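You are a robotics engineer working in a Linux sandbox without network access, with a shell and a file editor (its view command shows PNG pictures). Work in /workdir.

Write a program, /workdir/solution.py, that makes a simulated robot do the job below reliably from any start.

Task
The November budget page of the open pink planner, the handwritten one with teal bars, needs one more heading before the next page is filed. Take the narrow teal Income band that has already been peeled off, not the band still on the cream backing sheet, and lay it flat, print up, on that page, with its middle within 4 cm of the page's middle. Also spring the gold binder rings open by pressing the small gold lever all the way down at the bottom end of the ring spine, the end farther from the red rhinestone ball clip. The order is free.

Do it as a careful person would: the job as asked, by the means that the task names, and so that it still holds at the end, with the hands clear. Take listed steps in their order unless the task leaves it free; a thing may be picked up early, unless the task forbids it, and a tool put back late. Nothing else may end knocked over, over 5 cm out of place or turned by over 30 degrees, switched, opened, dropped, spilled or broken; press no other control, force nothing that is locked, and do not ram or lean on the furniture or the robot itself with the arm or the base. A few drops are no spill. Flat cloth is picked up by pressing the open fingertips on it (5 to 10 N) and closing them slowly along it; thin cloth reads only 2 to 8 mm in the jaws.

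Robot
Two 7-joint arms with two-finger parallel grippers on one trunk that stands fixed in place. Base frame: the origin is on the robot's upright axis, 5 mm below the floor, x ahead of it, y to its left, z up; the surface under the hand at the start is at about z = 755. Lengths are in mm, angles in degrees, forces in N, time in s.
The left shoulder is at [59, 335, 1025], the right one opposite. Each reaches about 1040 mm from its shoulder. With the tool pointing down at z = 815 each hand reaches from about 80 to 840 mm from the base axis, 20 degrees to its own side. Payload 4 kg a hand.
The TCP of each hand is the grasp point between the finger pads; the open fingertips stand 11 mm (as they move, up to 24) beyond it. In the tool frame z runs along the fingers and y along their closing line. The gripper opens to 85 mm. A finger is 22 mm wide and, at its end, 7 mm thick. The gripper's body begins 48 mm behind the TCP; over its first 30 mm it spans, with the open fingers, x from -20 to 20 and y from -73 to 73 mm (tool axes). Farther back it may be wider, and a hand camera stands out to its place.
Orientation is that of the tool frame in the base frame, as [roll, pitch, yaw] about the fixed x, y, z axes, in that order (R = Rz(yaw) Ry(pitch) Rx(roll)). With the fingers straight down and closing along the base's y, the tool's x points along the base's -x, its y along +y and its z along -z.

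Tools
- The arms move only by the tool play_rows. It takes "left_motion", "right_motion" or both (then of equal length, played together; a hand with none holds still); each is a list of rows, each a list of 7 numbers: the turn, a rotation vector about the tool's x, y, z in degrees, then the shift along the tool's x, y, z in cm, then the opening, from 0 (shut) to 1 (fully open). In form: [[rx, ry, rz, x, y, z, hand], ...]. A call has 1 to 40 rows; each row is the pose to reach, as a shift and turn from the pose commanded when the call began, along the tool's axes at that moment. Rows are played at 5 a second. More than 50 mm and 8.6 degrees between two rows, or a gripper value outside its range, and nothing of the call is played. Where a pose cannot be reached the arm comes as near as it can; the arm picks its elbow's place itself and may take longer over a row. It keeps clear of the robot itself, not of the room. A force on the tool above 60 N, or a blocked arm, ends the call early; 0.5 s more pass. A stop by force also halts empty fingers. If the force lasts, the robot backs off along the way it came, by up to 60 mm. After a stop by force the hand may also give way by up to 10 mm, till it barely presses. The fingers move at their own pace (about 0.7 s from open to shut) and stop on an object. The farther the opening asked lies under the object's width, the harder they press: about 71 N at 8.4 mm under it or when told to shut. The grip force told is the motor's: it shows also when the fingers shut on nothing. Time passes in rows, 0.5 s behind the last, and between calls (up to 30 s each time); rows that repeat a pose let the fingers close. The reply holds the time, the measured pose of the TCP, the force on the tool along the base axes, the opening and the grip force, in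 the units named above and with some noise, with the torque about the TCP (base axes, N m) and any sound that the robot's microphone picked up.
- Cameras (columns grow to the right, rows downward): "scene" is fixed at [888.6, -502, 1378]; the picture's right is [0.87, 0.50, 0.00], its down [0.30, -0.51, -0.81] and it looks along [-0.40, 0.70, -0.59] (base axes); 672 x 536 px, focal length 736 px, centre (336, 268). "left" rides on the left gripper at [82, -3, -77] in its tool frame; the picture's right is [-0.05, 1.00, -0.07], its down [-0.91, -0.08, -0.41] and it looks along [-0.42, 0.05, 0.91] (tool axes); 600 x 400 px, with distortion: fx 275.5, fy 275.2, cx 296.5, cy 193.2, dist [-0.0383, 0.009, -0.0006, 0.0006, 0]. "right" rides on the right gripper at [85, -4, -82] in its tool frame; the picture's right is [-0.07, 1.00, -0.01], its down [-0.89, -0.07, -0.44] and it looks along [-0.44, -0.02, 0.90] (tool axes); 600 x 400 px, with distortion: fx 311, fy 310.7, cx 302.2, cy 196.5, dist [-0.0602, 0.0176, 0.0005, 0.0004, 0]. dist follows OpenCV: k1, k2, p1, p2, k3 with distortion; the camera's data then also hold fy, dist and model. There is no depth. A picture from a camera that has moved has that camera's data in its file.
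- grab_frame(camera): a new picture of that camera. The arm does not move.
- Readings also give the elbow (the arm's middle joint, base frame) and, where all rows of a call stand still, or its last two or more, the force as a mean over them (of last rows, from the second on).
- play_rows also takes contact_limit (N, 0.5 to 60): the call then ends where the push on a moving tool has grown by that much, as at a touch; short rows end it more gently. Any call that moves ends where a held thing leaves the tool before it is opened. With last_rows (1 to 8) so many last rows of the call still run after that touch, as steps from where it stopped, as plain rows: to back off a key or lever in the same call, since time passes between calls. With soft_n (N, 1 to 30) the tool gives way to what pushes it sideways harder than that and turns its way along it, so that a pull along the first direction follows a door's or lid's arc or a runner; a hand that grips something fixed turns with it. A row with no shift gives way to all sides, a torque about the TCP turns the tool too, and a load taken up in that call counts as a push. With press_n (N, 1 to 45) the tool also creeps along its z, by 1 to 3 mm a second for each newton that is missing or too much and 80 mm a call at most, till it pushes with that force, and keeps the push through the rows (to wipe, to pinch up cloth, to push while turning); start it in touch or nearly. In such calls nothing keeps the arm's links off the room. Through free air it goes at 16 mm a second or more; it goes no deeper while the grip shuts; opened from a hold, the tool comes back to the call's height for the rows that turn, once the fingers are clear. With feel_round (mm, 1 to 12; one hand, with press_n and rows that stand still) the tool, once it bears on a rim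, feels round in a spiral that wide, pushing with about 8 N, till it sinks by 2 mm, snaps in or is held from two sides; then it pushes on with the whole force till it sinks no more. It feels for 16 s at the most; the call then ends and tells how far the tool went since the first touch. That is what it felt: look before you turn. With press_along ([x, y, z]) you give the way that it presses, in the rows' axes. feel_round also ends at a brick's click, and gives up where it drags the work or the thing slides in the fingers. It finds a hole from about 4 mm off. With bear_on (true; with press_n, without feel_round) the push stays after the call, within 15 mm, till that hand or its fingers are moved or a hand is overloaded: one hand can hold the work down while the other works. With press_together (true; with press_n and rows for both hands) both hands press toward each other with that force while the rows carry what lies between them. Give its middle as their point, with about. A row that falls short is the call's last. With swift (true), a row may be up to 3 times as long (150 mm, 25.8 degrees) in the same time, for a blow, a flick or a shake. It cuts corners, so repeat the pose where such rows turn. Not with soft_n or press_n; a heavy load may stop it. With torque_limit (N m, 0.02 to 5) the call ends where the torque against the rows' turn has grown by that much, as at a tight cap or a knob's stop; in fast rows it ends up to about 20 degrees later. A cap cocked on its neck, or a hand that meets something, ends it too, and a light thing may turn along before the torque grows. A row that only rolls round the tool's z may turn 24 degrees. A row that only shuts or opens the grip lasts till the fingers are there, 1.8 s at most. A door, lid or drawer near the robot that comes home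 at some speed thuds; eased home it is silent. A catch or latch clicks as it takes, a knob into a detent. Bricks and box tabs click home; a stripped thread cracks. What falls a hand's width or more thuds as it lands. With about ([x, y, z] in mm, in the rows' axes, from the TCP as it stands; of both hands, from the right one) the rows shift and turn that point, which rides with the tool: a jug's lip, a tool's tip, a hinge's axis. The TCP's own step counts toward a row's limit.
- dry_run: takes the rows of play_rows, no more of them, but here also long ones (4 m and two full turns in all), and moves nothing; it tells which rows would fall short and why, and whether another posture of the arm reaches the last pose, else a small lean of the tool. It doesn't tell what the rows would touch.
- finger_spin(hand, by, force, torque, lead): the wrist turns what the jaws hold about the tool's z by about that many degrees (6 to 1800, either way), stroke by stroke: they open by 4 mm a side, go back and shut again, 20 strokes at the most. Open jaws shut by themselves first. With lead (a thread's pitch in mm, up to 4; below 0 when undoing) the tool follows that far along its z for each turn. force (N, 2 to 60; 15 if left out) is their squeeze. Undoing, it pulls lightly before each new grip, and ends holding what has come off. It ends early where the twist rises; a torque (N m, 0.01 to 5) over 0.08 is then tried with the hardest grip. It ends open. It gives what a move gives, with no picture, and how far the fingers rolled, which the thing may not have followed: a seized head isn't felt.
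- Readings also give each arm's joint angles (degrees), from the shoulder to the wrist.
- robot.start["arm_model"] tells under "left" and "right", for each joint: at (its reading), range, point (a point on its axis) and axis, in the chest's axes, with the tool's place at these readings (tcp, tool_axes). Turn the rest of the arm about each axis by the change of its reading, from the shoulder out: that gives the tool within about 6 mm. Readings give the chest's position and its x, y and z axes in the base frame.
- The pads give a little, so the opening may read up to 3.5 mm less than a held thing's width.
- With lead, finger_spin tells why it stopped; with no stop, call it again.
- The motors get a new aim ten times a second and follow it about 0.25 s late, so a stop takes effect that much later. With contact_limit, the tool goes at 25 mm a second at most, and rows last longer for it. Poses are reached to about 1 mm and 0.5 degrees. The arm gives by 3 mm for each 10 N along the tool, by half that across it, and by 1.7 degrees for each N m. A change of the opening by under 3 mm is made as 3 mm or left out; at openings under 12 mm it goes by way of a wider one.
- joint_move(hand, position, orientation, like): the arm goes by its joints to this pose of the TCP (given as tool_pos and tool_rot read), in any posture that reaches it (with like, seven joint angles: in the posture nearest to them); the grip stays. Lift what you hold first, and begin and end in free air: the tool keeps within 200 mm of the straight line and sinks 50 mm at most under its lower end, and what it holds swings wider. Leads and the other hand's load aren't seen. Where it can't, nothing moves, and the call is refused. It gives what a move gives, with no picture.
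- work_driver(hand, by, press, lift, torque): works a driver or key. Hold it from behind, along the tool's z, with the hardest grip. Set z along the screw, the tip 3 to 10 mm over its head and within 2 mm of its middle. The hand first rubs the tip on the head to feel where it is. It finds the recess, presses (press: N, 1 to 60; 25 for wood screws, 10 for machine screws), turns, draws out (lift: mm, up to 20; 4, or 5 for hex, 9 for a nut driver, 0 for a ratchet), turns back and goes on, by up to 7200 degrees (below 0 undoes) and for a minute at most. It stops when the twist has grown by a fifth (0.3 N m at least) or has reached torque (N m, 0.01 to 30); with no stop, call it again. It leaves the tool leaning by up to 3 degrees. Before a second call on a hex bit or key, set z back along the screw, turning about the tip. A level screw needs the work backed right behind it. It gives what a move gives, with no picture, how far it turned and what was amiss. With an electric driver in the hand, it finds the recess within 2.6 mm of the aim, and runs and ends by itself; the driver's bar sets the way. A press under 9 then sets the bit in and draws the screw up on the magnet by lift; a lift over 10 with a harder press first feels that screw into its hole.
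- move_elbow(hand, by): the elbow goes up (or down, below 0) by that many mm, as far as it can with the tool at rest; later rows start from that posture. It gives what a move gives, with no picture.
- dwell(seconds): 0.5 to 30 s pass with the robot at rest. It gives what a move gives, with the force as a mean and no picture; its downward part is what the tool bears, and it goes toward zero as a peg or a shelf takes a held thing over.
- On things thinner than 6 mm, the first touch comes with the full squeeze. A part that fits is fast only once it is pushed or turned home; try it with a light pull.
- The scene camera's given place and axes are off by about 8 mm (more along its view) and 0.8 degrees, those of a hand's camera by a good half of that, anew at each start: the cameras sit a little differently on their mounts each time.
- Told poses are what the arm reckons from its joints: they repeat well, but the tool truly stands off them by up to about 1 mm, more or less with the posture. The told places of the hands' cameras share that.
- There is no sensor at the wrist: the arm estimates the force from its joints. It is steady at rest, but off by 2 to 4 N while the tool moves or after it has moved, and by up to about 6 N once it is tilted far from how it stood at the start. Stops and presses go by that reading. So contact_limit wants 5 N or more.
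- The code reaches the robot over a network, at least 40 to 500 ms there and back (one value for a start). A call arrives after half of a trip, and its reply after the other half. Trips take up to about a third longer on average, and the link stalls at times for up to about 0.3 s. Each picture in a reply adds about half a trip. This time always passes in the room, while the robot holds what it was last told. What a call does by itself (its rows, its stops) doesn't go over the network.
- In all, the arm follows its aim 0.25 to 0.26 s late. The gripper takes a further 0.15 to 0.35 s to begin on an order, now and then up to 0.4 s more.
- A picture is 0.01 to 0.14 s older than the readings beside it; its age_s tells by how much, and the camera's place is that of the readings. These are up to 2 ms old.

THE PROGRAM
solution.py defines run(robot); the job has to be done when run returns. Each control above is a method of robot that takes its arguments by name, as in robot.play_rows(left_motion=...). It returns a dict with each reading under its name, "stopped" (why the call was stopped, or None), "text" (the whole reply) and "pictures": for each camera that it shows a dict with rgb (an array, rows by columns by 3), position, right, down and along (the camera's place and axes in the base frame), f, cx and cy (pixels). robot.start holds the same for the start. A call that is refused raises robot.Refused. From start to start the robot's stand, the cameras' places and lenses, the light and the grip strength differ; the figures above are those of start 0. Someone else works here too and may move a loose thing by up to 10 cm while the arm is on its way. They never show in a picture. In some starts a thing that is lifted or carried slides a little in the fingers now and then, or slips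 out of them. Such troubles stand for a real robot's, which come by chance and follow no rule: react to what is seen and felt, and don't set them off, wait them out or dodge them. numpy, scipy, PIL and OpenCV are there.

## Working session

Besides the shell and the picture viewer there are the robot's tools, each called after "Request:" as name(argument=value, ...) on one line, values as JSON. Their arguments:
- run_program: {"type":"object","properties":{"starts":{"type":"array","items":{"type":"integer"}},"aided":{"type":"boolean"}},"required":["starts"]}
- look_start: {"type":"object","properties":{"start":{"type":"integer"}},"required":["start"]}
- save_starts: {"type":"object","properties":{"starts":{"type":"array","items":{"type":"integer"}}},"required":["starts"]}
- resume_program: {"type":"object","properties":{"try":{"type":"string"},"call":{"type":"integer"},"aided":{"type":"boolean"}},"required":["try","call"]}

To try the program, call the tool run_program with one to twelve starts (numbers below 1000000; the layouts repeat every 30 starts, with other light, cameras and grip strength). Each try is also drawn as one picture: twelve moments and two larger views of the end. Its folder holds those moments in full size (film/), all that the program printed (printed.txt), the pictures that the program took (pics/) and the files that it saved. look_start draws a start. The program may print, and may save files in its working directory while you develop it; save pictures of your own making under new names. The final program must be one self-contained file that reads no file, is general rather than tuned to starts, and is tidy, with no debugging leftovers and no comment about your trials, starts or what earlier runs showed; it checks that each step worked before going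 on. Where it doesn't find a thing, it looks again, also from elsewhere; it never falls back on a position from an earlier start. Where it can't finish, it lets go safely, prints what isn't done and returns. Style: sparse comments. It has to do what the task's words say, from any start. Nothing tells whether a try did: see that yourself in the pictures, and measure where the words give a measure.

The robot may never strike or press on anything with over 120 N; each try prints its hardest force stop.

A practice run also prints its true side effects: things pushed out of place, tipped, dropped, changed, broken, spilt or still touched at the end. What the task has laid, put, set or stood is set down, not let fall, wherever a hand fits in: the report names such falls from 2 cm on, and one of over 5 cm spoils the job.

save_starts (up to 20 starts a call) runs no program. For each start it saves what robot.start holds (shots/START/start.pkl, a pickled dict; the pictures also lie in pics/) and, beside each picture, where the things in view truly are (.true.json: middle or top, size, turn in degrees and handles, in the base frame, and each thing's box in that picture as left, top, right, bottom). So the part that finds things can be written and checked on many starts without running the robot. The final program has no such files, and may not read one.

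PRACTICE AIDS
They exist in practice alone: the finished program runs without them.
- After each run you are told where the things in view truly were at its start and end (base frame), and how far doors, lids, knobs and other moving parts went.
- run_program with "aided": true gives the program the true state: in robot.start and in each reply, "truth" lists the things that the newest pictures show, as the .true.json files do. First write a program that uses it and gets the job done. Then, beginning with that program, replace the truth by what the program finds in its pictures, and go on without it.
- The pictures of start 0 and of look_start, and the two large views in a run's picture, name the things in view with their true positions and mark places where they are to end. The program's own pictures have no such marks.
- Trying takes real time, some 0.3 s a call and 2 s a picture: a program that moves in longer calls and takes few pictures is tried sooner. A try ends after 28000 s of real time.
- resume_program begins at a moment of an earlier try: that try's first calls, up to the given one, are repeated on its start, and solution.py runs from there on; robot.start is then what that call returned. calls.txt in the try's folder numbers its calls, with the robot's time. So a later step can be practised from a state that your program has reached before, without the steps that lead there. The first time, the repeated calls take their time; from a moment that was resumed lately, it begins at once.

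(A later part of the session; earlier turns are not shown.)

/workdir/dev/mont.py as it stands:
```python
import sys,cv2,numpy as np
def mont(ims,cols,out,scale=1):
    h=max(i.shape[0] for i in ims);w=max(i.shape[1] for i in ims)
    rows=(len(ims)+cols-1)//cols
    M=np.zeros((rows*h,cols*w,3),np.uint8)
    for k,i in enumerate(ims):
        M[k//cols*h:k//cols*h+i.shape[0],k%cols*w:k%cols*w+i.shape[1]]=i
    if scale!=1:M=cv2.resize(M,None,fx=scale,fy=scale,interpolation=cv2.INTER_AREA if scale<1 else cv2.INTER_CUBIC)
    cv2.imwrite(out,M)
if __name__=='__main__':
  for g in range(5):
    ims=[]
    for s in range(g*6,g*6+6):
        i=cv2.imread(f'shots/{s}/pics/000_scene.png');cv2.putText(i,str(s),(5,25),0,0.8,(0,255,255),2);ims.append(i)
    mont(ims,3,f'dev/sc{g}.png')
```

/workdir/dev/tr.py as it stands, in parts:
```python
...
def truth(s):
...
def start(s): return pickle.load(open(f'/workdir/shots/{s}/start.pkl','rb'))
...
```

View /workdir/dev/b.png

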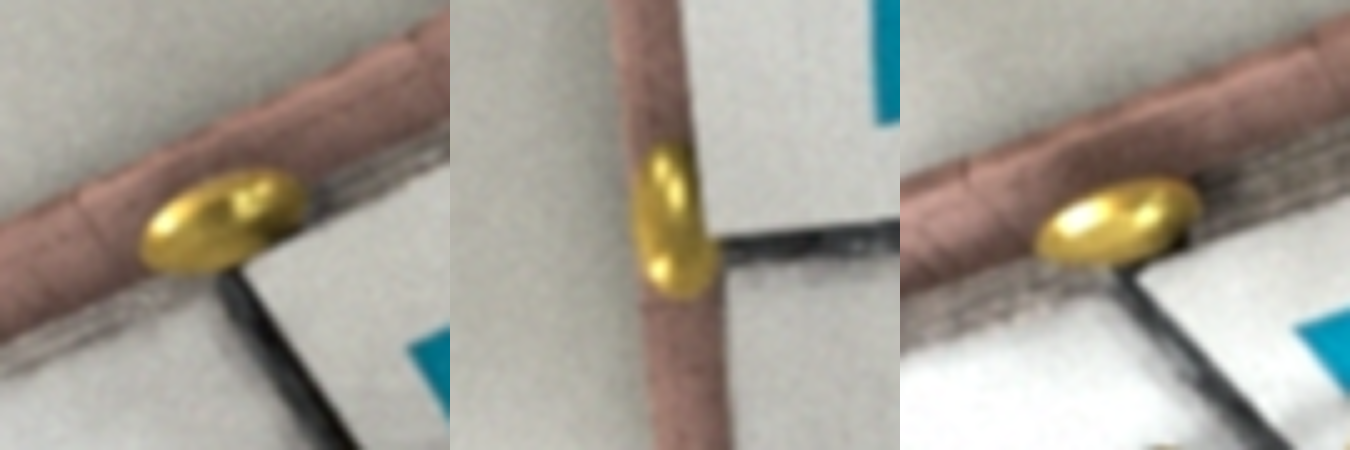

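Request:
run_program(starts=[0,1,2,4,5], aided=true)

```text
start 0: the program ran to its end; ended at 39 s after 30 calls; force stops 0; side effects: none; picture: runs/006_start0/film.png
truly, at the start (base frame, mm): header band sticker middle [420.0, 87.0, 851.0], turned -88.0 degrees; november page face top [717.0, 118.0, 770.0], turned -57.0 degrees; near ring lever middle [670.0, -11.0, 766.0], turned to 0.0 degrees (shut 0.0, open 27.0); header band sticker middle [516.0, -80.0, 755.0], turned -84.0 degrees; equals key middle [552.0, 348.0, 770.0], slid to -0.0 (shut 0.0, open 2.0); header backing sheet middle [526.0, -79.0, 755.0], turned -84.0 degrees; mug middle [421.0, 59.0, 803.0], turned -88.0 degrees; point key middle [543.0, 370.0, 770.0], slid to -0.0 (shut 0.0, open 2.0); plus key middle [572.0, 356.0, 770.0], slid to -0.0 (shut 0.0, open 2.0); three key middle [563.0, 378.0, 770.0], slid to -0.0 (shut 0.0, open 2.0); double zero key middle [535.0, 392.0, 770.0], slid to -0.0 (shut 0.0, open 2.0); minus key middle [592.0, 364.0, 770.0], slid to -0.0 (shut 0.0, open 2.0); two key middle [554.0, 400.0, 770.0], slid to -0.0 (shut 0.0, open 2.0); six key middle [583.0, 386.0, 770.0], slid to -0.0 (shut 0.0, open 2.0); zero key middle [526.0, 413.0, 770.0], slid to -0.0 (shut 0.0, open 2.0); times key middle [612.0, 372.0, 770.0], slid to -0.0 (shut 0.0, open 2.0)
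truly, at the end (base frame, mm): header band sticker middle [420.0, 87.0, 851.0], turned -88.0 degrees; november page face top [717.0, 118.0, 770.0], turned -57.0 degrees; near ring lever middle [670.0, -11.0, 762.0], turned to 27.0 degrees (shut 0.0, open 27.0); leaf sticker strip middle [742.0, -36.0, 771.0], turned -47.0 degrees; leaf strip first bend middle [760.0, -54.0, 774.0], turned to 15.2 degrees (shut -100.0, open 150.0); ring halves middle [770.0, 38.0, 769.0], turned to 30.0 degrees (shut 0.0, open 30.0); binder rings middle [754.0, 61.0, 769.0], turned to 30.0 degrees (shut 0.0, open 30.0); november budget page middle [740.0, 79.0, 770.0], turned to -0.4 degrees (shut 0.0, open 180.0); lined page middle [783.0, 17.0, 770.0], turned to -0.4 degrees (shut 0.0, open 180.0); october budget page middle [740.0, 79.0, 770.0], turned to -0.3 degrees (shut 0.0, open 180.0); planner spine middle [762.0, 52.0, 758.0], turned to -0.0 degrees (shut 0.0, open 90.0); leaf strip second bend middle [772.0, -67.0, 776.0], turned to -15.8 degrees (shut -100.0, open 150.0); head bend of the punched page middle [772.0, -65.0, 771.0], turned to -2.1 degrees (shut -120.0, open 120.0); blank pages middle [804.0, -16.0, 766.0], turned to -0.3 degrees (shut 0.0, open 178.0); leaf strip third bend middle [784.0, -80.0, 773.0], turned to -14.1 degrees (shut -100.0, open 150.0); filed pages middle [716.0, 122.0, 764.0], turned to -0.2 degrees (shut 0.0, open 178.0)
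truly, parts that move: near ring lever turns from 0 (shut) to 27 (open) degrees: 0 at the start, 0 to 27 on the way, 27 at the end; equals key slides from 0 (shut) to 2 (open) mm: -0 at the start, -0 to -0 on the way, -0 at the end; point key slides from 0 (shut) to 2 (open) mm: -0 at the start, -0 to -0 on the way, -0 at the end; plus key slides from 0 (shut) to 2 (open) mm: -0 at the start, -0 to -0 on the way, -0 at the end; three key slides from 0 (shut) to 2 (open) mm: -0 at the start, -0 to -0 on the way, -0 at the end; double zero key slides from 0 (shut) to 2 (open) mm: -0 at the start, -0 to -0 on the way, -0 at the end; minus key slides from 0 (shut) to 2 (open) mm: -0 at the start, -0 to -0 on the way, -0 at the end; two key slides from 0 (shut) to 2 (open) mm: -0 at the start, -0 to -0 on the way, -0 at the end
 on the row's line, as far along as the tool got []
      {'centre': [420.0, 87.0, 851.0], 'size': [124.0, 8.0, 0.0], 'yaw': -88.0, 'tilt': 0, 'foot_top_z': [850.0, 851.0]}
      {'centre': [670.0, -11.0, 766.0], 'now': 0.0}
      {'centre': [516.0, -80.0, 755.0], 'size': [124.0, 8.0, 0.0], 'yaw': -84.0, 'tilt': 0, 'foot_top_z': [755.0, 755.0]}
low edge [625.1 -40.1 753.6]
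2 5 [-0.2  0.4  4.9] [ 0.5 -0.4  0.6] 0.0 [670.0, -11.0, 766.0] []
2 4 [-0.4  0.2  4.1] [-0.6 -0.6  0. ] 0.0 [670.0, -11.0, 766.0] []
2 3 [ 0.2 -0.3  1.9] [0.2 0.1 2.5] 0.0 [670.0, -11.0, 766.0] []
2 2 [ 0.3 -0.3  2.2] [ 0.2 -0.1  2.3] 0.0 [670.0, -11.0, 766.0] []
2 1 [-0.1  0.5  1.3] [0.4 0.6 1.4] 0.0 [670.0, -11.0, 766.0] []
2 0 [ 0.3 -0.   1.2] [ 1.1 -0.2  2.7] 0.3 [670.0, -11.0, 766.0] []
2 -1 [ 0.  -0.1  0.5] [ 0.3 -1.2  5.1] 0.8 [670.0, -11.0, 766.0] []
2 -2 [-0.1 -0.1  0.3] [-1.4 -2.1  7.8] 1.1 [670.0, -11.0, 766.0] []
2 -3 [-1.2 -0.7 -5. ] [-3.5 -1.1  7.8] 27.0 [670.0, -12.0, 762.0] ['heard: click']
2 -4 [-1.2 -0.6 -5. ] [-3.8 -2.1  7.4] 27.0 [670.0, -12.0, 762.0] []
2 -5 [-0.6 -0.1 -4.9] [-5.8 -3.9  7.3] 27.0 [670.0, -11.0, 762.0] []
2 -6 [ 0.2  0.2 -4.4] [-6.3 -3.6  8.1] 27.0 [670.0, -11.0, 762.0] []
2 -7 [ 0.3  0.3 -4.5] [-7.3 -4.1 12.1] 27.0 [670.0, -11.0, 762.0] []
2 -8 [ 0.3  0.3 -4.6] [-8.3 -4.7 16.8] 27.0 [670.0, -11.0, 762.0] []
2 -9 [ 0.5  0.2 -4.6] [-12.   -7.1  22.6] 27.0 [670.0, -11.0, 762.0] []
2 -10 [ 0.4  0.3 -4.7] [-13.8  -7.1  29.2] 27.0 [670.0, -11.0, 762.0] []
2 -11 [ 0.4  0.5 -4.8] [-15.9  -8.5  37.8] 27.0 [670.0, -11.0, 762.0] []
dict_keys(['stopped', 'text', 'clock', 'left_tool_pos', 'left_tool_rot', 'left_contact_force', 'left_mean force', 'left_wrist_torque', 'left_grip_width', 'left_grasp_force', 'left_joint angles', 'left_elbow', 'right_tool_pos', 'right_tool_rot', 'right_contact_force', 'right_mean force', 'right_wrist_torque', 'right_grip_width', 'right_grasp_force', 'right_joint angles', 'right_elbow', "right joints allow a turn about the tool's z of", 'chest position', 'chest axes', 'truth', 'pictures'])
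up right t 34.0 p [661.2 -17.5 803. ] f [ 1.1 -0.4  0.8] w 0.0 q [ 20.2  54.6 -13.1  69.   12.7  43.5  88.4] None []
      {'centre': [420.0, 87.0, 851.0], 'size': [124.0, 8.0, 0.0], 'yaw': -88.0, 'tilt': 0, 'foot_top_z': [850.0, 851.0]}
      {'centre': [670.0, -11.0, 762.0], 'now': 27.0}
view right -57 80 [689.7 -32.6 833.9] [28.4 66.  -4.2 34.7 13.8 79.5 90. ] []
view right 10 75 [689.   -0.9 836.2] [ 22.7  56.7 -17.2  58.6  24.9  53.5 147. ] []

start 1: the program ran to its end; ended at 49 s after 35 calls; force stops 0; side effects: none; picture: runs/006_start1/film.png
truly, at the start (base frame, mm): header band sticker middle [456.0, 80.0, 857.0], turned -84.0 degrees; november page face top [750.0, 130.0, 773.0], turned -53.0 degrees; near ring lever middle [713.0, -2.0, 769.0], turned to 0.0 degrees (shut 0.0, open 27.0); mug middle [459.0, 51.0, 807.0], turned -84.0 degrees; times key middle [538.0, 347.0, 772.0], slid to -0.0 (shut 0.0, open 2.0); minus key middle [518.0, 353.0, 772.0], slid to -0.0 (shut 0.0, open 2.0); divide key middle [559.0, 340.0, 772.0], slid to -0.0 (shut 0.0, open 2.0); plus key middle [497.0, 360.0, 772.0], slid to -0.0 (shut 0.0, open 2.0); equals key middle [477.0, 366.0, 772.0], slid to -0.0 (shut 0.0, open 2.0); nine key middle [545.0, 369.0, 772.0], slid to -0.0 (shut 0.0, open 2.0); six key middle [525.0, 376.0, 772.0], slid to -0.0 (shut 0.0, open 2.0); percent key middle [566.0, 363.0, 772.0], slid to -0.0 (shut 0.0, open 2.0); three key middle [504.0, 382.0, 772.0], slid to -0.0 (shut 0.0, open 2.0); point key middle [484.0, 389.0, 772.0], slid to -0.0 (shut 0.0, open 2.0); eight key middle [552.0, 392.0, 772.0], slid to -0.0 (shut 0.0, open 2.0); calculator middle [547.0, 381.0, 764.0], turned -107.0 degrees
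truly, at the end (base frame, mm): header band sticker middle [456.0, 80.0, 857.0], turned -84.0 degrees; november page face top [752.0, 132.0, 773.0], turned -53.0 degrees; near ring lever middle [714.0, -1.0, 764.0], turned to 27.0 degrees (shut 0.0, open 27.0); leaf sticker strip middle [788.0, -20.0, 774.0], turned -43.0 degrees; leaf strip first bend middle [806.0, -38.0, 776.0], turned to 15.4 degrees (shut -100.0, open 150.0); ring halves middle [810.0, 55.0, 772.0], turned to 30.0 degrees (shut 0.0, open 30.0); lined page middle [825.0, 35.0, 773.0], turned to -0.4 degrees (shut 0.0, open 180.0); leaf strip second bend middle [819.0, -50.0, 779.0], turned to -16.1 degrees (shut -100.0, open 150.0); binder rings middle [793.0, 77.0, 772.0], turned to 30.0 degrees (shut 0.0, open 30.0); head bend of the punched page middle [819.0, -47.0, 773.0], turned to -2.0 degrees (shut -120.0, open 120.0); november budget page middle [778.0, 94.0, 773.0], turned to -0.4 degrees (shut 0.0, open 180.0); planner spine middle [801.0, 68.0, 761.0], turned to -0.0 degrees (shut 0.0, open 90.0); october budget page middle [778.0, 94.0, 772.0], turned to -0.3 degrees (shut 0.0, open 180.0); blank pages middle [847.0, 4.0, 769.0], turned to -0.3 degrees (shut 0.0, open 178.0); leaf strip third bend middle [832.0, -62.0, 776.0], turned to -14.1 degrees (shut -100.0, open 150.0); lower bend of the punched page middle [856.0, -33.0, 773.0], turned to 0.1 degrees (shut -120.0, open 120.0)
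truly, parts that move: near ring lever turns from 0 (shut) to 27 (open) degrees: 0 at the start, 0 to 27 on the way, 27 at the end; times key slides from 0 (shut) to 2 (open) mm: -0 at the start, -0 to -0 on the way, -0 at the end; minus key slides from 0 (shut) to 2 (open) mm: -0 at the start, -0 to -0 on the way, -0 at the end; divide key slides from 0 (shut) to 2 (open) mm: -0 at the start, -0 to -0 on the way, -0 at the end; plus key slides from 0 (shut) to 2 (open) mm: -0 at the start, -0 to -0 on the way, -0 at the end; equals key slides from 0 (shut) to 2 (open) mm: -0 at the start, -0 to -0 on the way, -0 at the end; nine key slides from 0 (shut) to 2 (open) mm: -0 at the start, -0 to -0 on the way, -0 at the end; six key slides from 0 (shut) to 2 (open) mm: -0 at the start, -0 to -0 on the way, -0 at the end
.0, 769.0] []
0 4 [-0.  -0.4  4.3] [ 2.3  1.6 -1. ] 0.0 [713.0, -2.0, 769.0] []
0 3 [0.1 0.  2.5] [ 2.2  0.8 -1.9] 0.0 [713.0, -2.0, 769.0] []
0 2 [-0.  -0.2  2. ] [ 1.3  1.6 -0.2] 0.0 [713.0, -2.0, 769.0] []
0 1 [ 0.1 -0.1  1.2] [ 0.1  1.3 -1.1] 0.0 [713.0, -2.0, 769.0] []
0 0 [-0.1 -0.1 -0.2] [ 0.5 -0.2  0.7] 0.0 [713.0, -2.0, 769.0] []
0 -1 [-0.1 -0.1 -0.4] [ 1.  -0.8  1. ] 0.1 [713.0, -2.0, 769.0] []
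0 -2 [-0.  -0.1 -0.8] [-0.6 -1.8  3.3] 0.5 [713.0, -2.0, 769.0] []
0 -3 [ 0.2 -0.3 -1.5] [-1.8 -2.2  5.6] 0.9 [713.0, -2.0, 768.0] []
0 -4 [ 0.4  0.  -2. ] [-2.8 -2.1  8.5] 1.1 [713.0, -2.0, 768.0] []
0 -5 [-0.8 -0.3 -6.1] [-2.6 -3.1  6.8] 6.3 [713.0, -1.0, 768.0] []
0 -6 [-0.7 -0.3 -6. ] [-4.1 -4.4  7.8] 6.1 [713.0, -1.0, 768.0] []
0 -7 [-0.6 -0.3 -6.2] [-4.2 -3.9  8.2] 6.5 [713.0, -1.0, 768.0] []
0 -8 [ 1.6  0.6 -8.7] [-4.8 -2.8  8.2] 27.0 [714.0, -1.0, 764.0] ['heard: click']
0 -9 [ 1.3  0.5 -8.7] [ 0.6 -1.7  4. ] 27.0 [714.0, -1.0, 764.0] []
0 -10 [ 1.4  0.5 -8.7] [ 2.  -2.6  6.2] 27.0 [714.0, -1.0, 764.0] []
0 -11 [ 1.4  0.5 -8.7] [2.7 0.3 8.5] 27.0 [714.0, -1.0, 764.0] []
0 -12 [ 1.4  0.5 -8.8] [ 2.2  0.1 11.5] 27.0 [714.0, -1.0, 764.0] []
0 -13 [ 1.4  0.3 -8.8] [ 2.3  0.7 14.9] 27.0 [714.0, -1.0, 764.0] []
0 -14 [ 1.4  0.5 -8.8] [ 0.6 -2.  21.8] 27.0 [714.0, -1.0, 764.0] []
0 -15 [ 1.3  0.4 -8.8] [ 1.2 -0.8 27.8] 27.0 [714.0, -1.0, 764.0] []
0 -16 [ 1.2  0.4 -8.9] [-2.2 -2.  35.8] 27.0 [714.0, -1.0, 764.0] []
dict_keys(['stopped', 'text', 'clock', 'left_tool_pos', 'left_tool_rot', 'left_contact_force', 'left_mean force', 'left_wrist_torque', 'left_grip_width', 'left_grasp_force', 'left_joint angles', 'left_elbow', 'right_tool_pos', 'right_tool_rot', 'right_contact_force', 'right_mean force', 'right_wrist_torque', 'right_grip_width', 'right_grasp_force', 'right_joint angles', 'right_elbow', "right joints allow a turn about the tool's z of", 'chest position', 'chest axes', 'truth', 'pictures'])
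up right t 43.6 p [691.6 -13.9 795.3] f [ 1.3  1.4 -2.4] w 0.0 q [21.4 59.8 -8.9 57.4  5.7 51.2 98.5] None []
      {'centre': [456.0, 80.0, 857.0], 'size': [124.0, 8.0, 0.0], 'yaw': -84.0, 'tilt': 0, 'foot_top_z': [857.0, 857.0]}
      {'centre': [714.0, -1.0, 764.0], 'now': 27.0}
      {'centre': [563.0, -80.0, 758.0], 'size': [124.0, 8.0, 0.0], 'yaw': -80.0, 'tilt': 0, 'foot_top_z': [758.0, 758.0]}
view right -57 80 [731.2 -34.9 844.1] [28.1 79.   9.7  2.6  0.7 97.  96.8] []
view right 10 75 [742.9   3.2 846.7] [ 27.6  63.7  -0.2  38.1   5.   64.2 161.1] []

start 2: the program ran to its end; ended at 34 s after 28 calls; force stops 0; side effects: none; picture: runs/006_start2/film.png
truly, at the start (base frame, mm): header band sticker middle [388.0, 19.0, 854.0], turned -74.0 degrees; november page face top [712.0, 47.0, 767.0], turned -60.0 degrees; near ring lever middle [659.0, -80.0, 762.0], turned to 0.0 degrees (shut 0.0, open 27.0); equals key middle [554.0, 270.0, 766.0], slid to -0.0 (shut 0.0, open 2.0); plus key middle [575.0, 267.0, 766.0], slid to -0.0 (shut 0.0, open 2.0); point key middle [557.0, 293.0, 766.0], slid to -0.0 (shut 0.0, open 2.0); minus key middle [597.0, 265.0, 766.0], slid to -0.0 (shut 0.0, open 2.0); three key middle [578.0, 291.0, 766.0], slid to -0.0 (shut 0.0, open 2.0); times key middle [618.0, 262.0, 766.0], slid to -0.0 (shut 0.0, open 2.0); six key middle [599.0, 288.0, 766.0], slid to -0.0 (shut 0.0, open 2.0); double zero key middle [560.0, 317.0, 766.0], slid to -0.0 (shut 0.0, open 2.0); two key middle [581.0, 314.0, 766.0], slid to -0.0 (shut 0.0, open 2.0); nine key middle [621.0, 286.0, 766.0], slid to -0.0 (shut 0.0, open 2.0); divide key middle [639.0, 260.0, 766.0], slid to -0.0 (shut 0.0, open 2.0); five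 key middle [602.0, 311.0, 766.0], slid to -0.0 (shut 0.0, open 2.0); zero key middle [563.0, 340.0, 766.0], slid to -0.0 (shut 0.0, open 2.0)
truly, at the end (base frame, mm): header band sticker middle [388.0, 19.0, 854.0], turned -74.0 degrees; november page face top [713.0, 48.0, 767.0], turned -60.0 degrees; near ring lever middle [660.0, -79.0, 758.0], turned to 27.0 degrees (shut 0.0, open 27.0); leaf sticker strip middle [730.0, -107.0, 768.0], turned -50.0 degrees; leaf strip first bend middle [747.0, -127.0, 770.0], turned to 15.2 degrees (shut -100.0, open 150.0); binder rings middle [747.0, -11.0, 766.0], turned to 30.0 degrees (shut 0.0, open 30.0); ring halves middle [761.0, -36.0, 766.0], turned to 30.0 degrees (shut 0.0, open 30.0); november budget page middle [734.0, 7.0, 767.0], turned to -0.4 degrees (shut 0.0, open 180.0); october budget page middle [734.0, 8.0, 766.0], turned to -0.3 degrees (shut 0.0, open 180.0); lined page middle [773.0, -57.0, 766.0], turned to -0.4 degrees (shut 0.0, open 180.0); planner spine middle [754.0, -21.0, 754.0], turned to -0.0 degrees (shut 0.0, open 90.0); leaf strip second bend middle [758.0, -140.0, 772.0], turned to -15.8 degrees (shut -100.0, open 150.0); head bend of the punched page middle [758.0, -138.0, 767.0], turned to -2.1 degrees (shut -120.0, open 120.0); blank pages middle [792.0, -91.0, 762.0], turned to -0.3 degrees (shut 0.0, open 178.0); leaf strip third bend middle [770.0, -154.0, 770.0], turned to -14.1 degrees (shut -100.0, open 150.0); filed pages middle [712.0, 51.0, 760.0], turned to -0.2 degrees (shut 0.0, open 178.0)
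truly, parts that move: near ring lever turns from 0 (shut) to 27 (open) degrees: 0 at the start, 0 to 27 on the way, 27 at the end; equals key slides from 0 (shut) to 2 (open) mm: -0 at the start, -0 to -0 on the way, -0 at the end; plus key slides from 0 (shut) to 2 (open) mm: -0 at the start, -0 to -0 on the way, -0 at the end; point key slides from 0 (shut) to 2 (open) mm: -0 at the start, -0 to -0 on the way, -0 at the end; minus key slides from 0 (shut) to 2 (open) mm: -0 at the start, -0 to -0 on the way, -0 at the end; three key slides from 0 (shut) to 2 (open) mm: -0 at the start, -0 to -0 on the way, -0 at the end; times key slides from 0 (shut) to 2 (open) mm: -0 at the start, -0 to -0 on the way, -0 at the end; six key slides from 0 (shut) to 2 (open) mm: -0 at the start, -0 to -0 on the way, -0 at the end
 lies on the row's line, as far along as the tool got []
      {'centre': [388.0, 19.0, 854.0], 'size': [124.0, 8.0, 0.0], 'yaw': -74.0, 'tilt': 0, 'foot_top_z': [854.0, 854.0]}
      {'centre': [659.0, -80.0, 762.0], 'now': 0.0}
      {'centre': [521.0, -120.0, 752.0], 'size': [124.0, 8.0, 0.0], 'yaw': -70.0, 'tilt': 0, 'foot_top_z': [752.0, 752.0]}
low edge [ 614.1 -106.1  750.2]
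4 5 [-0.2 -0.1  5. ] [-0.2  0.2 -1.2] 0.0 [659.0, -80.0, 762.0] []
4 4 [-0.1 -0.   3.8] [-0.3 -0.1 -1.1] 0.0 [659.0, -80.0, 762.0] []
4 3 [-0.1 -0.   2.8] [-0.4  0.4 -1. ] 0.0 [659.0, -80.0, 762.0] []
4 2 [0.1 0.1 2.2] [ 0.  -0.4 -0.5] 0.1 [659.0, -80.0, 762.0] []
4 1 [0.1 0.1 2.1] [-0.4 -0.5  1.7] 0.2 [659.0, -80.0, 762.0] []
4 0 [0.2 0.1 1.9] [-1.2 -1.3  4.8] 0.8 [659.0, -80.0, 762.0] []
4 -1 [-0.   0.1  1.7] [-3.7 -2.4  8.6] 1.6 [659.0, -80.0, 762.0] []
4 -2 [-0.8 -0.6 -3.1] [-4.3 -2.8  7.8] 27.0 [658.0, -80.0, 758.0] ['heard: click']
4 -3 [-0.8 -0.6 -3.1] [-4.3 -2.7  7.6] 27.0 [658.0, -80.0, 758.0] []
4 -4 [-0.7 -0.5 -3.1] [-7.1 -4.9 11.4] 27.0 [658.0, -80.0, 758.0] []
4 -5 [-0.5 -0.6 -3.2] [-9.4 -5.1 13.2] 27.0 [658.0, -80.0, 758.0] []
4 -6 [ 0.6  0.3 -3. ] [-10.4  -6.7  17.1] 27.0 [659.0, -79.0, 758.0] []
4 -7 [ 0.6  0.3 -3.1] [-11.8  -7.7  22.4] 27.0 [660.0, -79.0, 758.0] []
4 -8 [ 0.8  0.3 -3.1] [-15.1  -8.4  29.3] 27.0 [660.0, -79.0, 758.0] []
4 -9 [ 0.7  0.3 -3.3] [-17.7 -10.3  37.7] 27.0 [660.0, -79.0, 758.0] []
dict_keys(['stopped', 'text', 'clock', 'left_tool_pos', 'left_tool_rot', 'left_contact_force', 'left_mean force', 'left_wrist_torque', 'left_grip_width', 'left_grasp_force', 'left_joint angles', 'left_elbow', 'right_tool_pos', 'right_tool_rot', 'right_contact_force', 'right_mean force', 'right_wrist_torque', 'right_grip_width', 'right_grasp_force', 'right_joint angles', 'right_elbow', "right joints allow a turn about the tool's z of", 'chest position', 'chest axes', 'truth', 'pictures'])
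up right t 29.5 p [650.2 -84.7 799. ] f [ 0.  -0.1 -0.4] w 0.0 q [  6.3  53.8 -28.9  78.   32.   42.   76.1] None []
      {'centre': [388.0, 19.0, 854.0], 'size': [124.0, 8.0, 0.0], 'yaw': -74.0, 'tilt': 0, 'foot_top_z': [854.0, 854.0]}
      {'centre': [660.0, -79.0, 758.0], 'now': 27.0}
      {'centre': [521.0, -120.0, 752.0], 'size': [124.0, 8.0, 0.0], 'yaw': -70.0, 'tilt': 0, 'foot_top_z': [752.0, 752.0]}
view right -57 80 [674.6 -90.8 826.7] [ 16.7  60.9 -24.8  52.1  33.2  72.1  82.5] []
view right 10 75 [668.2 -69.3 828.8] [  6.2  55.8 -39.   72.8  47.4  51.8 135.3] []

start 4: the program ran to its end; ended at 42 s after 35 calls; force stops 0; side effects: none; picture: runs/006_start4/film.png
truly, at the start (base frame, mm): header band sticker middle [448.0, 129.0, 831.0], turned -86.0 degrees; november page face top [743.0, 170.0, 756.0], turned -55.0 degrees; near ring lever middle [701.0, 39.0, 752.0], turned to 0.0 degrees (shut 0.0, open 27.0); minus key middle [504.0, 404.0, 756.0], slid to -0.0 (shut 0.0, open 2.0); plus key middle [483.0, 409.0, 756.0], slid to -0.0 (shut 0.0, open 2.0); times key middle [525.0, 398.0, 756.0], slid to -0.0 (shut 0.0, open 2.0); six key middle [511.0, 426.0, 756.0], slid to -0.0 (shut 0.0, open 2.0); equals key middle [463.0, 415.0, 756.0], slid to -0.0 (shut 0.0, open 2.0); divide key middle [546.0, 392.0, 756.0], slid to -0.0 (shut 0.0, open 2.0); three key middle [490.0, 432.0, 756.0], slid to -0.0 (shut 0.0, open 2.0); nine key middle [531.0, 420.0, 756.0], slid to -0.0 (shut 0.0, open 2.0); point key middle [469.0, 438.0, 756.0], slid to -0.0 (shut 0.0, open 2.0); percent key middle [552.0, 415.0, 756.0], slid to -0.0 (shut 0.0, open 2.0); five key middle [517.0, 449.0, 756.0], slid to -0.0 (shut 0.0,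 open 2.0); two key middle [496.0, 455.0, 756.0], slid to -0.0 (shut 0.0, open 2.0); eight key middle [538.0, 443.0, 756.0], slid to -0.0 (shut 0.0, open 2.0)
truly, at the end (base frame, mm): header band sticker middle [448.0, 129.0, 831.0], turned -86.0 degrees; november page face top [743.0, 170.0, 756.0], turned -55.0 degrees; near ring lever middle [701.0, 39.0, 748.0], turned to 27.0 degrees (shut 0.0, open 27.0); leaf sticker strip middle [773.0, 17.0, 757.0], turned -45.0 degrees; leaf strip first bend middle [792.0, -1.0, 759.0], turned to 15.0 degrees (shut -100.0, open 150.0); ring halves middle [798.0, 91.0, 755.0], turned to 30.0 degrees (shut 0.0, open 30.0); binder rings middle [782.0, 114.0, 755.0], turned to 30.0 degrees (shut 0.0, open 30.0); lined page middle [812.0, 71.0, 756.0], turned to -0.4 degrees (shut 0.0, open 180.0); leaf strip second bend middle [804.0, -13.0, 762.0], turned to -15.5 degrees (shut -100.0, open 150.0); november budget page middle [768.0, 132.0, 756.0], turned to -0.4 degrees (shut 0.0, open 180.0); head bend of the punched page middle [804.0, -11.0, 757.0], turned to -2.3 degrees (shut -120.0, open 120.0); october budget page middle [768.0, 132.0, 755.0], turned to -0.3 degrees (shut 0.0, open 180.0); planner spine middle [790.0, 105.0, 744.0], turned to -0.0 degrees (shut 0.0, open 90.0); leaf strip third bend middle [817.0, -26.0, 759.0], turned to -14.0 degrees (shut -100.0, open 150.0); blank pages middle [834.0, 39.0, 752.0], turned to -0.3 degrees (shut 0.0, open 178.0); lower bend of the punched page middle [841.0, 2.0, 756.0], turned to 0.1 degrees (shut -120.0, open 120.0)
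truly, parts that move: near ring lever turns from 0 (shut) to 27 (open) degrees: 0 at the start, 0 to 27 on the way, 27 at the end; minus key slides from 0 (shut) to 2 (open) mm: -0 at the start, -0 to -0 on the way, -0 at the end; plus key slides from 0 (shut) to 2 (open) mm: -0 at the start, -0 to -0 on the way, -0 at the end; times key slides from 0 (shut) to 2 (open) mm: -0 at the start, -0 to -0 on the way, -0 at the end; six key slides from 0 (shut) to 2 (open) mm: -0 at the start, -0 to -0 on the way, -0 at the end; equals key slides from 0 (shut) to 2 (open) mm: -0 at the start, -0 to -0 on the way, -0 at the end; divide key slides from 0 (shut) to 2 (open) mm: -0 at the start, -0 to -0 on the way, -0 at the end; three key slides from 0 (shut) to 2 (open) mm: -0 at the start, -0 to -0 on the way, -0 at the end
2.0] []
-2 3 [-0.1  0.1  4. ] [ 0.5  0.7 -1.8] 0.0 [701.0, 39.0, 752.0] []
-2 2 [-0.  -0.   1.3] [ 1.4 -0.2 -0.4] 0.0 [701.0, 39.0, 752.0] []
-2 1 [ 0.1 -0.   1.5] [ 1.3 -0.2 -0.4] 0.0 [701.0, 39.0, 752.0] []
-2 0 [-0.   0.1 -0.4] [-0.1 -0.4 -1.3] 0.0 [701.0, 39.0, 752.0] []
-2 -1 [-0.  -0.6 -1.1] [-0.3  0.7 -0.5] 0.0 [701.0, 39.0, 752.0] []
-2 -2 [ 0.2  0.5 -2.7] [-0.5  0.2 -0.7] 0.0 [701.0, 39.0, 752.0] []
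-2 -3 [-0.1 -0.6 -2.7] [ 0.1 -0.6  0.6] 0.0 [701.0, 39.0, 752.0] []
-2 -4 [ 0.2  0.5 -3.1] [ 0.5  0.3 -0.9] 0.0 [701.0, 39.0, 752.0] []
-2 -5 [-0.2 -0.7 -5.7] [ 0.3 -0.2 -1.6] 0.0 [701.0, 39.0, 752.0] []
-2 -6 [ 0.1  0.3 -5.8] [ 1.4  0.  -0.4] 0.1 [701.0, 39.0, 752.0] []
-2 -7 [-0.1  0.3 -5.9] [ 0.6  1.2 -0.8] 0.3 [701.0, 39.0, 752.0] []
-2 -8 [-0.1  0.4 -6. ] [-1.2  0.4  3.2] 0.7 [701.0, 39.0, 752.0] []
-2 -9 [-0.2  0.3 -6.2] [-2.   0.6  6.2] 1.4 [701.0, 39.0, 751.0] []
-2 -10 [-0.3 -0.3 -9.7] [-3.9 -1.8  9.1] 27.0 [701.0, 39.0, 748.0] ['heard: click']
-2 -11 [-0.  -0.1 -9.7] [-5.2 -2.6 11.5] 27.0 [701.0, 39.0, 748.0] []
-2 -12 [ 0.2  0.1 -9.7] [-6.6 -3.9 12.8] 27.0 [701.0, 39.0, 748.0] []
-2 -13 [ 0.4  0.3 -9.9] [-8.8 -5.3 16.5] 27.0 [701.0, 39.0, 748.0] []
-2 -14 [ 0.4  0.1 -9.9] [-10.3  -6.1  22.6] 27.0 [701.0, 39.0, 748.0] []
-2 -15 [ 0.4  0.2 -9.9] [-12.1  -8.1  29.6] 27.0 [701.0, 39.0, 748.0] []
-2 -16 [  0.4   0.3 -10. ] [-15.6  -9.4  36.3] 27.0 [701.0, 39.0, 748.0] []
dict_keys(['stopped', 'text', 'clock', 'left_tool_pos', 'left_tool_rot', 'left_contact_force', 'left_mean force', 'left_wrist_torque', 'left_grip_width', 'left_grasp_force', 'left_joint angles', 'left_elbow', 'right_tool_pos', 'right_tool_rot', 'right_contact_force', 'right_mean force', 'right_wrist_torque', 'right_grip_width', 'right_grasp_force', 'right_joint angles', 'right_elbow', "right joints allow a turn about the tool's z of", 'chest position', 'chest axes', 'truth', 'pictures'])
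up right t 37.8 p [686.8  28.5 784.5] f [ 1.3 -0.5 -2.9] w 0.0 q [ 22.8  62.  -15.7  56.4  16.3  49.   87.1] None []
      {'centre': [448.0, 129.0, 831.0], 'size': [124.0, 8.0, 0.0], 'yaw': -86.0, 'tilt': 0, 'foot_top_z': [831.0, 831.0]}
      {'centre': [701.0, 39.0, 748.0], 'now': 27.0}
view right -57 80 [710.8  21.7 817.6] [32.  81.2 -1.7  2.7 10.6 94.2 91.9] ['right hand out of reach, approached as far as the arm can: row 3 (row 3: joint 4 at its end (1 is at the shoulder); short by 5.0 mm and 2.0 degrees)']
view right 10 75 [715.3  43.1 821.7] [ 28.   64.6 -12.5  42.3  19.5  60.7 150.5] []

start 5: the program ran to its end; ended at 34 s after 24 calls; force stops 0; side effects: none; picture: runs/006_start5/film.png
truly, at the start (base frame, mm): header band sticker middle [490.0, 8.0, 855.0], turned -80.0 degrees; november page face top [803.0, 59.0, 775.0], turned -56.0 degrees; near ring lever middle [759.0, -71.0, 770.0], turned to 0.0 degrees (shut 0.0, open 27.0); header band sticker middle [609.0, -143.0, 760.0], turned -76.0 degrees; header backing sheet middle [619.0, -142.0, 760.0], turned -76.0 degrees; mug middle [508.0, -3.0, 807.0], turned -87.0 degrees; washi tape roll middle [676.0, -330.0, 768.0], turned -73.0 degrees; washi tape roll middle [718.0, -293.0, 768.0], turned -123.0 degrees; equals key middle [602.0, 251.0, 774.0], slid to -0.0 (shut 0.0, open 2.0); patterned tray middle [717.0, -334.0, 765.0], turned -92.0 degrees; point key middle [594.0, 274.0, 774.0], slid to -0.0 (shut 0.0, open 2.0); double zero key middle [586.0, 296.0, 774.0], slid to -0.0 (shut 0.0, open 2.0); plus key middle [622.0, 258.0, 774.0], slid to -0.0 (shut 0.0, open 2.0); zero key middle [579.0, 318.0, 774.0], slid to -0.0 (shut 0.0, open 2.0); three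 key middle [614.0, 281.0, 774.0], slid to -0.0 (shut 0.0, open 2.0); washi tape roll middle [710.0, -375.0, 768.0], turned -23.0 degrees
truly, at the end (base frame, mm): header band sticker middle [490.0, 8.0, 855.0], turned -80.0 degrees; november page face top [806.0, 60.0, 775.0], turned -56.0 degrees; near ring lever middle [761.0, -70.0, 766.0], turned to 27.0 degrees (shut 0.0, open 27.0); leaf sticker strip middle [833.0, -94.0, 776.0], turned -46.0 degrees; leaf strip first bend middle [851.0, -112.0, 778.0], turned to 15.2 degrees (shut -100.0, open 150.0); ring halves middle [859.0, -20.0, 774.0], turned to 30.0 degrees (shut 0.0, open 30.0); leaf strip second bend middle [863.0, -125.0, 780.0], turned to -15.8 degrees (shut -100.0, open 150.0); binder rings middle [844.0, 3.0, 774.0], turned to 30.0 degrees (shut 0.0, open 30.0); head bend of the punched page middle [863.0, -123.0, 775.0], turned to -2.3 degrees (shut -120.0, open 120.0); lined page middle [873.0, -41.0, 775.0], turned to -0.4 degrees (shut 0.0, open 180.0); november budget page middle [829.0, 21.0, 775.0], turned to -0.4 degrees (shut 0.0, open 180.0); october budget page middle [829.0, 21.0, 774.0], turned to -0.3 degrees (shut 0.0, open 180.0); planner spine middle [851.0, -6.0, 763.0], turned to -0.0 degrees (shut 0.0, open 90.0); leaf strip third bend middle [876.0, -138.0, 778.0], turned to -14.1 degrees (shut -100.0, open 150.0); blank pages middle [894.0, -73.0, 771.0], turned to -0.3 degrees (shut 0.0, open 178.0); lower bend of the punched page middle [901.0, -111.0, 775.0], turned to 0.1 degrees (shut -120.0, open 120.0)
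truly, parts that move: near ring lever turns from 0 (shut) to 27 (open) degrees: 0 at the start, 0 to 27 on the way, 27 at the end; equals key slides from 0 (shut) to 2 (open) mm: -0 at the start, -0 to -0 on the way, -0 at the end; point key slides from 0 (shut) to 2 (open) mm: -0 at the start, -0 to -0 on the way, -0 at the end; double zero key slides from 0 (shut) to 2 (open) mm: -0 at the start, -0 to -0 on the way, -0 at the end; plus key slides from 0 (shut) to 2 (open) mm: -0 at the start, -0 to -0 on the way, -0 at the end; zero key slides from 0 (shut) to 2 (open) mm: -0 at the start, -0 to -0 on the way, -0 at the end; three key slides from 0 (shut) to 2 (open) mm: -0 at the start, -0 to -0 on the way, -0 at the end; leaf strip first bend turns from -100 (shut) to 150 (open) degrees: 14.9 at the start, 14.9 to 15.2 on the way, 15.2 at the end
, 0.0], 'yaw': -76.0, 'tilt': 0, 'foot_top_z': [760.0, 760.0]}
table right t 8.3 p [718.7 -97.7 783.3] f [0.8 1.2 1. ] w 0.0 q [  6.9  60.2 -24.   64.1  23.4  45.1  92.4] stopped in row 20 (right hand): the force on the tool changed by as much as was asked; the commanded pose now lies on the row's line, as far along as the tool got []
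      {'centre': [490.0, 8.0, 855.0], 'size': [124.0, 8.0, 0.0], 'yaw': -80.0, 'tilt': 0, 'foot_top_z': [855.0, 855.0]}
      {'centre': [759.0, -71.0, 770.0], 'now': 0.0}
      {'centre': [609.0, -143.0, 760.0], 'size': [124.0, 8.0, 0.0], 'yaw': -76.0, 'tilt': 0, 'foot_top_z': [760.0, 760.0]}
low edge [718.2 -98.  758.3]
6 5 [-0.1  0.1  5. ] [ 1.   1.4 -0.8] 0.0 [759.0, -71.0, 770.0] []
6 4 [ 0.2 -0.   4.5] [1.1 1.9 0.5] 0.0 [759.0, -71.0, 770.0] []
6 3 [0.2 0.1 4.5] [0.4 1.4 2.3] 0.0 [759.0, -71.0, 770.0] []
6 2 [0.2 0.1 4.3] [0.7 1.9 4.3] 0.0 [759.0, -71.0, 770.0] []
6 1 [0.1 0.1 4. ] [-1.   1.   7.8] 0.0 [759.0, -71.0, 770.0] []
6 0 [0.2 0.4 3.4] [-3.3  0.  12.5] 0.0 [759.0, -71.0, 770.0] []
6 -1 [0.4 0.4 3.2] [-4.6  0.  16.9] 0.2 [759.0, -71.0, 770.0] []
6 -2 [0.3 0.5 3. ] [-8.3 -1.2 23.1] 0.9 [759.0, -71.0, 770.0] []
6 -3 [-0.1 -0.1  1.9] [-9.9 -2.1 27.7] 7.8 [759.0, -71.0, 769.0] []
6 -4 [ 0.3 -0.7 -1.8] [-12.9  -3.2  31.4] 27.0 [760.0, -71.0, 766.0] ['heard: click']
6 -5 [ 0.8 -0.6 -2. ] [-13.4  -4.1  35.2] 27.0 [761.0, -71.0, 766.0] []
dict_keys(['stopped', 'text', 'clock', 'left_tool_pos', 'left_tool_rot', 'left_contact_force', 'left_mean force', 'left_wrist_torque', 'left_grip_width', 'left_grasp_force', 'left_joint angles', 'left_elbow', 'right_tool_pos', 'right_tool_rot', 'right_contact_force', 'right_mean force', 'right_wrist_torque', 'right_grip_width', 'right_grasp_force', 'right_joint angles', 'right_elbow', "right joints allow a turn about the tool's z of", 'chest position', 'chest axes', 'truth', 'pictures'])
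up right t 28.6 p [750.4 -76.7 800.5] f [-0.5  0.  -0.1] w 0.0 q [ 10.1  65.  -24.8  48.4  22.3  57.   95.3] None []
      {'centre': [490.0, 8.0, 855.0], 'size': [124.0, 8.0, 0.0], 'yaw': -80.0, 'tilt': 0, 'foot_top_z': [855.0, 855.0]}
      {'centre': [761.0, -70.0, 766.0], 'now': 27.0}
view right -57 80 [764.7 -89.7 837.3] [ 22.1  79.9 -13.3   2.6  21.9  94.2 101.2] ['right hand out of reach, approached as far as the arm can: row 3 (row 3: joint 4 at its end (1 is at the shoulder); short by 5.0 mm and 2.0 degrees)']
view right 10 75 [773.  -71.3 839.2] [ 15.4  64.5 -18.8  40.6  22.4  62.7 160.7] []
```

```bash
cd /workdir; cat > dev/p1.py <<'E'
"""Open the planner's rings by their lever and lay the peeled teal band on the November page."""
from dataclasses import dataclass

import cv2
import numpy as np
from scipy.optimize import least_squares
from scipy.spatial.transform import Rotation

UP = np.array([0.0, 0.0, 1.0])
TABLE_Z = 755.0        # rough, only to aim the first looks
BAND_LENGTH = 124.0    # rough, only to aim the first looks


def unit(v):
    return v / np.linalg.norm(v)


def heading(yaw):
    return np.array([np.cos(np.radians(yaw)), np.sin(np.radians(yaw)), 0.0])


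def yaw_of(v):
    return float(np.degrees(np.arctan2(v[1], v[0])))


def tool_frame(yaw, pitch, roll=0.0):
    """Fingers point toward yaw and pitch degrees down; at roll 0 the camera is on their left."""
    z = heading(yaw) * np.cos(np.radians(pitch)) - UP * np.sin(np.radians(pitch))
    x = heading(yaw + 90)
    return np.c_[x, np.cross(z, x), z] @ Rotation.from_euler("z", roll, degrees=True).as_matrix()


# ---------------------------------------------------------------- vision

class Picture:
    """A white-balanced picture; `mount` is its camera's correction (turn, shift), refined in place."""

    def __init__(self, data, mount):
        self.mount = mount
        self.told_place = np.array(data["position"], float)
        self.told_axes = np.c_[data["right"], data["down"], data["along"]]
        self.lens = np.array([[data["f"], 0, data["cx"]], [0, data.get("fy", data["f"]), data["cy"]], [0, 0, 1]])
        self.dist = np.array(data.get("dist", np.zeros(5)), float)
        rgb = np.asarray(data["rgb"], np.float32)
        flat = rgb[::3, ::3].reshape(-1, 3)
        low = flat.min(1)
        pale = flat[(low >= np.percentile(low, 55)) & (low <= np.percentile(low, 90))]
        self.rgb = rgb / np.maximum(np.median(pale, 0), 1)

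    def pose(self, mount=None):
        mount = self.mount if mount is None else mount
        return (self.told_place + self.told_axes @ mount[3:],
                self.told_axes @ Rotation.from_rotvec(mount[:3], degrees=True).as_matrix())

    def project(self, points, mount=None):
        place, axes = self.pose(mount)
        p = (points - place) @ axes
        depth = np.maximum(p[..., 2], 1.0)
        x, y = np.clip(p[..., 0] / depth, -1.6, 1.6), np.clip(p[..., 1] / depth, -1.6, 1.6)
        k1, k2, p1, p2, k3 = self.dist
        r = x * x + y * y
        k = 1 + r * (k1 + r * (k2 + r * k3))
        u = x * k + 2 * p1 * x * y + p2 * (r + 2 * x * x)
        v = y * k + 2 * p2 * x * y + p1 * (r + 2 * y * y)
        return np.stack([u, v], -1) * self.lens[[0, 1], [0, 1]] + self.lens[:2, 2]

    def slide(self, points, anchor, normal=UP):
        """Move points along their lines of sight onto the plane through anchor."""
        place = self.pose()[0]
        rays = points - place
        return place + rays * (((anchor - place) @ normal) / (rays @ normal))[..., None]


@dataclass
class Bar:
    """A level rectangle; `whole` is False where an end is hidden or out of the picture."""
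    centre: np.ndarray
    axis: np.ndarray
    length: float
    width: float
    whole: bool = True

    def ends(self, toward=None):
        axis = self.axis if toward is None or self.axis @ toward > 0 else -self.axis
        return self.centre + np.outer([-0.5, 0.5], axis * self.length)

    def corners(self, toward):
        a, b = self.ends(toward)
        side = np.cross(UP, unit(b - a)) * self.width / 2
        return np.array([a - side, a + side, b - side, b + side])


class TopView:
    """A picture laid onto the level plane through `centre`: rows run along x, columns along y."""

    def __init__(self, picture, centre, half, step=0.5):
        self.step = step
        self.origin = np.asarray(centre, float) - [half, half, 0]
        n = int(2 * half / step) + 1
        pixels = picture.project(self.world(np.stack(np.mgrid[:n, :n], -1))).astype(np.float32)
        self.rgb = cv2.remap(picture.rgb, pixels, None, cv2.INTER_LINEAR)

    def world(self, cells):
        return self.origin + self.step * np.concatenate([cells, np.zeros_like(cells[..., :1])], -1)

    def disc(self, size):
        n = int(size / self.step) | 1
        return cv2.getStructuringElement(cv2.MORPH_ELLIPSE, (n, n))

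    def blobs(self, mask, least_area, close):
        mask = cv2.morphologyEx(mask.astype(np.uint8), cv2.MORPH_CLOSE, self.disc(close))
        count, labels, stats, _ = cv2.connectedComponentsWithStats(mask)
        return [self.world(np.argwhere(labels == i)) for i in range(1, count)
                if stats[i, cv2.CC_STAT_AREA] * self.step ** 2 >= least_area]

    def hidden(self, point):
        """True outside the picture and on the black grippers."""
        i, j = np.rint((point - self.origin)[:2] / self.step).astype(int)
        if not (0 <= i < len(self.rgb) and 0 <= j < len(self.rgb)):
            return True
        return self.rgb[i, j].max() < 0.25 and np.ptp(self.rgb[i, j]) < 0.07

    def teal(self):
        r, g, b = np.moveaxis(self.rgb, -1, 0)
        return ((g + b) / 2 - r > 0.33 * (g + b) / 2 + 0.04) & (g > 0.42 * b) & (b > 0.7 * g)

    def gold(self):
        r, g, b = np.moveaxis(self.rgb, -1, 0)
        return (g - b > 0.25 * g + 0.03) & (g > 0.66 * r) & (r > 0.9 * g)

    def bars(self):
        fits = (self.fit_bar(points) for points in self.blobs(self.teal(), 200, 3.5))
        return [bar for bar in fits if bar]

    def fit_bar(self, points):
        centre = points.mean(0)
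        axis = np.linalg.eigh(np.cov((points - centre).T))[1][:, -1]
        for _ in range(2):
            side = np.cross(UP, axis)
            at, low, high = outline((points - centre) @ axis, (points - centre) @ side, 2 * self.step)
            width = np.median(high - low)
            even = abs(high - low - width) < max(0.2 * width, 1.5 * self.step)
            if even.mean() < 0.65 or even.sum() < 8:
                return None
            slope, offset = np.polyfit(at[even], (low + high)[even] / 2, 1)
            centre, axis = centre + offset * side, unit(axis + slope * side)
        across = (points - centre) @ np.cross(UP, axis)
        core = abs(across) < 0.4 * width + self.step / 2
        if not core.any():
            return None
        _, low, high = outline(across[core], (points[core] - centre) @ axis, 2 * self.step)
        first, last = np.percentile(low, 30), np.percentile(high, 70)
        whole = not (self.hidden(centre + (first - 4) * axis) or self.hidden(centre + (last + 4) * axis))
        return Bar(centre + axis * (first + last) / 2, axis, last - first, width, whole)


def outline(along, across, step):
    """Slice points by `along`; gives each slice's place and its least and greatest `across`."""
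    slices, index = np.unique(np.rint(along / step), return_inverse=True)
    low, high = np.full(len(slices), np.inf), np.full(len(slices), -np.inf)
    np.minimum.at(low, index, across)
    np.maximum.at(high, index, across)
    return slices * step, low, high
E
cat > dev/t1.py <<'E'
import sys;sys.path.insert(0,'/workdir/dev')
from p1 import *;from tr import *
np.set_printoptions(precision=0,suppress=True,linewidth=200)
import time
q=np.array([start(s)['left_joint angles']+start(s)['right_joint angles'] for s in range(40)]);print(q.min(0),q.max(0))
for s in (0,3,6,9,11):
    d=start(s);T=truth(s);pg=T['november page face'];c0=np.array(pg['top']);u=heading(pg['yaw']+90);w=heading(pg['yaw']+180)
    for c in ('scene',):
        t=time.time();P=Picture(d['pictures'][c],np.zeros(6));V=TopView(P,[600,0,c0[2]],450,1)
        print(s,c,[(int((b.centre-c0)@u),int((b.centre-c0)@w),int(b.length),round(float(b.width),1),int(b.whole)) for b in V.bars()],round(time.time()-t,2))
L=pickle.load(open('/workdir/runs/005_start0/log.pkl','rb'));T=truth(0);pg=T['november page face'];c0=np.array(pg['top']);u=heading(pg['yaw']+90);w=heading(pg['yaw']+180)
ps=[Picture(d['pictures']['right'],np.zeros(6)) for d in L if 'taken' in d]
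ims=[]
for P in ps[-4:]:
    V=TopView(P,c0,160);print([(int((b.centre-c0)@u),int((b.centre-c0)@w),int(b.length),round(float(b.width),1),int(b.whole)) for b in V.bars()])
    i=np.clip(V.rgb[...,::-1]*200,0,255).astype(np.uint8);i[V.teal()]=(255,0,0);i[V.gold()]=(0,0,255);ims.append(i)
from mont import mont
mont(ims,4,'/workdir/dev/a.png',0.75)
E
python3 dev/t1.py
```

```text
[ -42.  -45.  -86.   72.  -22.   72. -164.  -45.   18.  -81.   68.    8.   70.  134.] [138.  46.  80.  91.  46. 102. 160.  15.  38. -24.  91.  38.  89. 150.]
0 scene [(-268, 235, 81, 8.0, 1), (-235, 289, 33, 6.0, 1), (-263, -70, 118, 6.1, 1), (-1, 276, 18, 11.7, 1), (-68, -11, 123, 29.4, 1), (54, -7, 121, 6.6, 1), (-53, -140, 24, 13.1, 1), (198, 154, 104, 6.0, 1)] 0.19
3 scene [(-275, 183, 74, 8.0, 1), (-244, 235, 34, 6.0, 1), (-265, -53, 117, 5.0, 1), (-73, 0, 123, 28.8, 1), (48, 6, 121, 6.3, 1), (80, 8, 122, 6.7, 1), (193, 177, 101, 6.0, 1)] 0.12
6 scene [(-300, 169, 76, 8.1, 1), (-265, -70, 116, 4.0, 1), (-342, -315, 44, 36.6, 0), (92, 398, 35, 20.1, 0), (-74, -17, 123, 28.2, 1), (-57, -146, 21, 11.7, 1), (48, -11, 121, 5.8, 1), (80, -9, 121, 5.8, 1), (195, 160, 99, 5.0, 1)] 0.1
9 scene [(-309, 168, 79, 9.0, 1), (-277, 221, 32, 6.0, 1), (-290, -77, 118, 5.1, 1), (54, 373, 22, 10.0, 1), (-97, -23, 123, 29.1, 1), (25, -19, 121, 6.7, 1), (57, -18, 121, 6.7, 1)] 0.09
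11 scene [(-304, 152, 71, 8.1, 1), (-255, -44, 113, 4.0, 1), (-70, -1, 122, 27.8, 1), (-58, -129, 20, 12.4, 1), (50, 1, 120, 5.8, 1), (82, 2, 120, 6.2, 1), (201, 170, 96, 6.1, 1)] 0.09
[(-81, -10, 127, 29.5, 1), (0, 0, 123, 6.3, 1), (42, -5, 124, 6.5, 1)]
[(-80, -12, 118, 29.4, 0), (0, -2, 117, 6.3, 0), (42, -4, 123, 6.1, 0)]
[(-78, -46, 49, 29.8, 0), (0, -43, 33, 6.9, 0)]
[(-81, -15, 114, 28.7, 0), (0, -1, 121, 5.4, 1), (39, -5, 120, 3.6, 1)]
```

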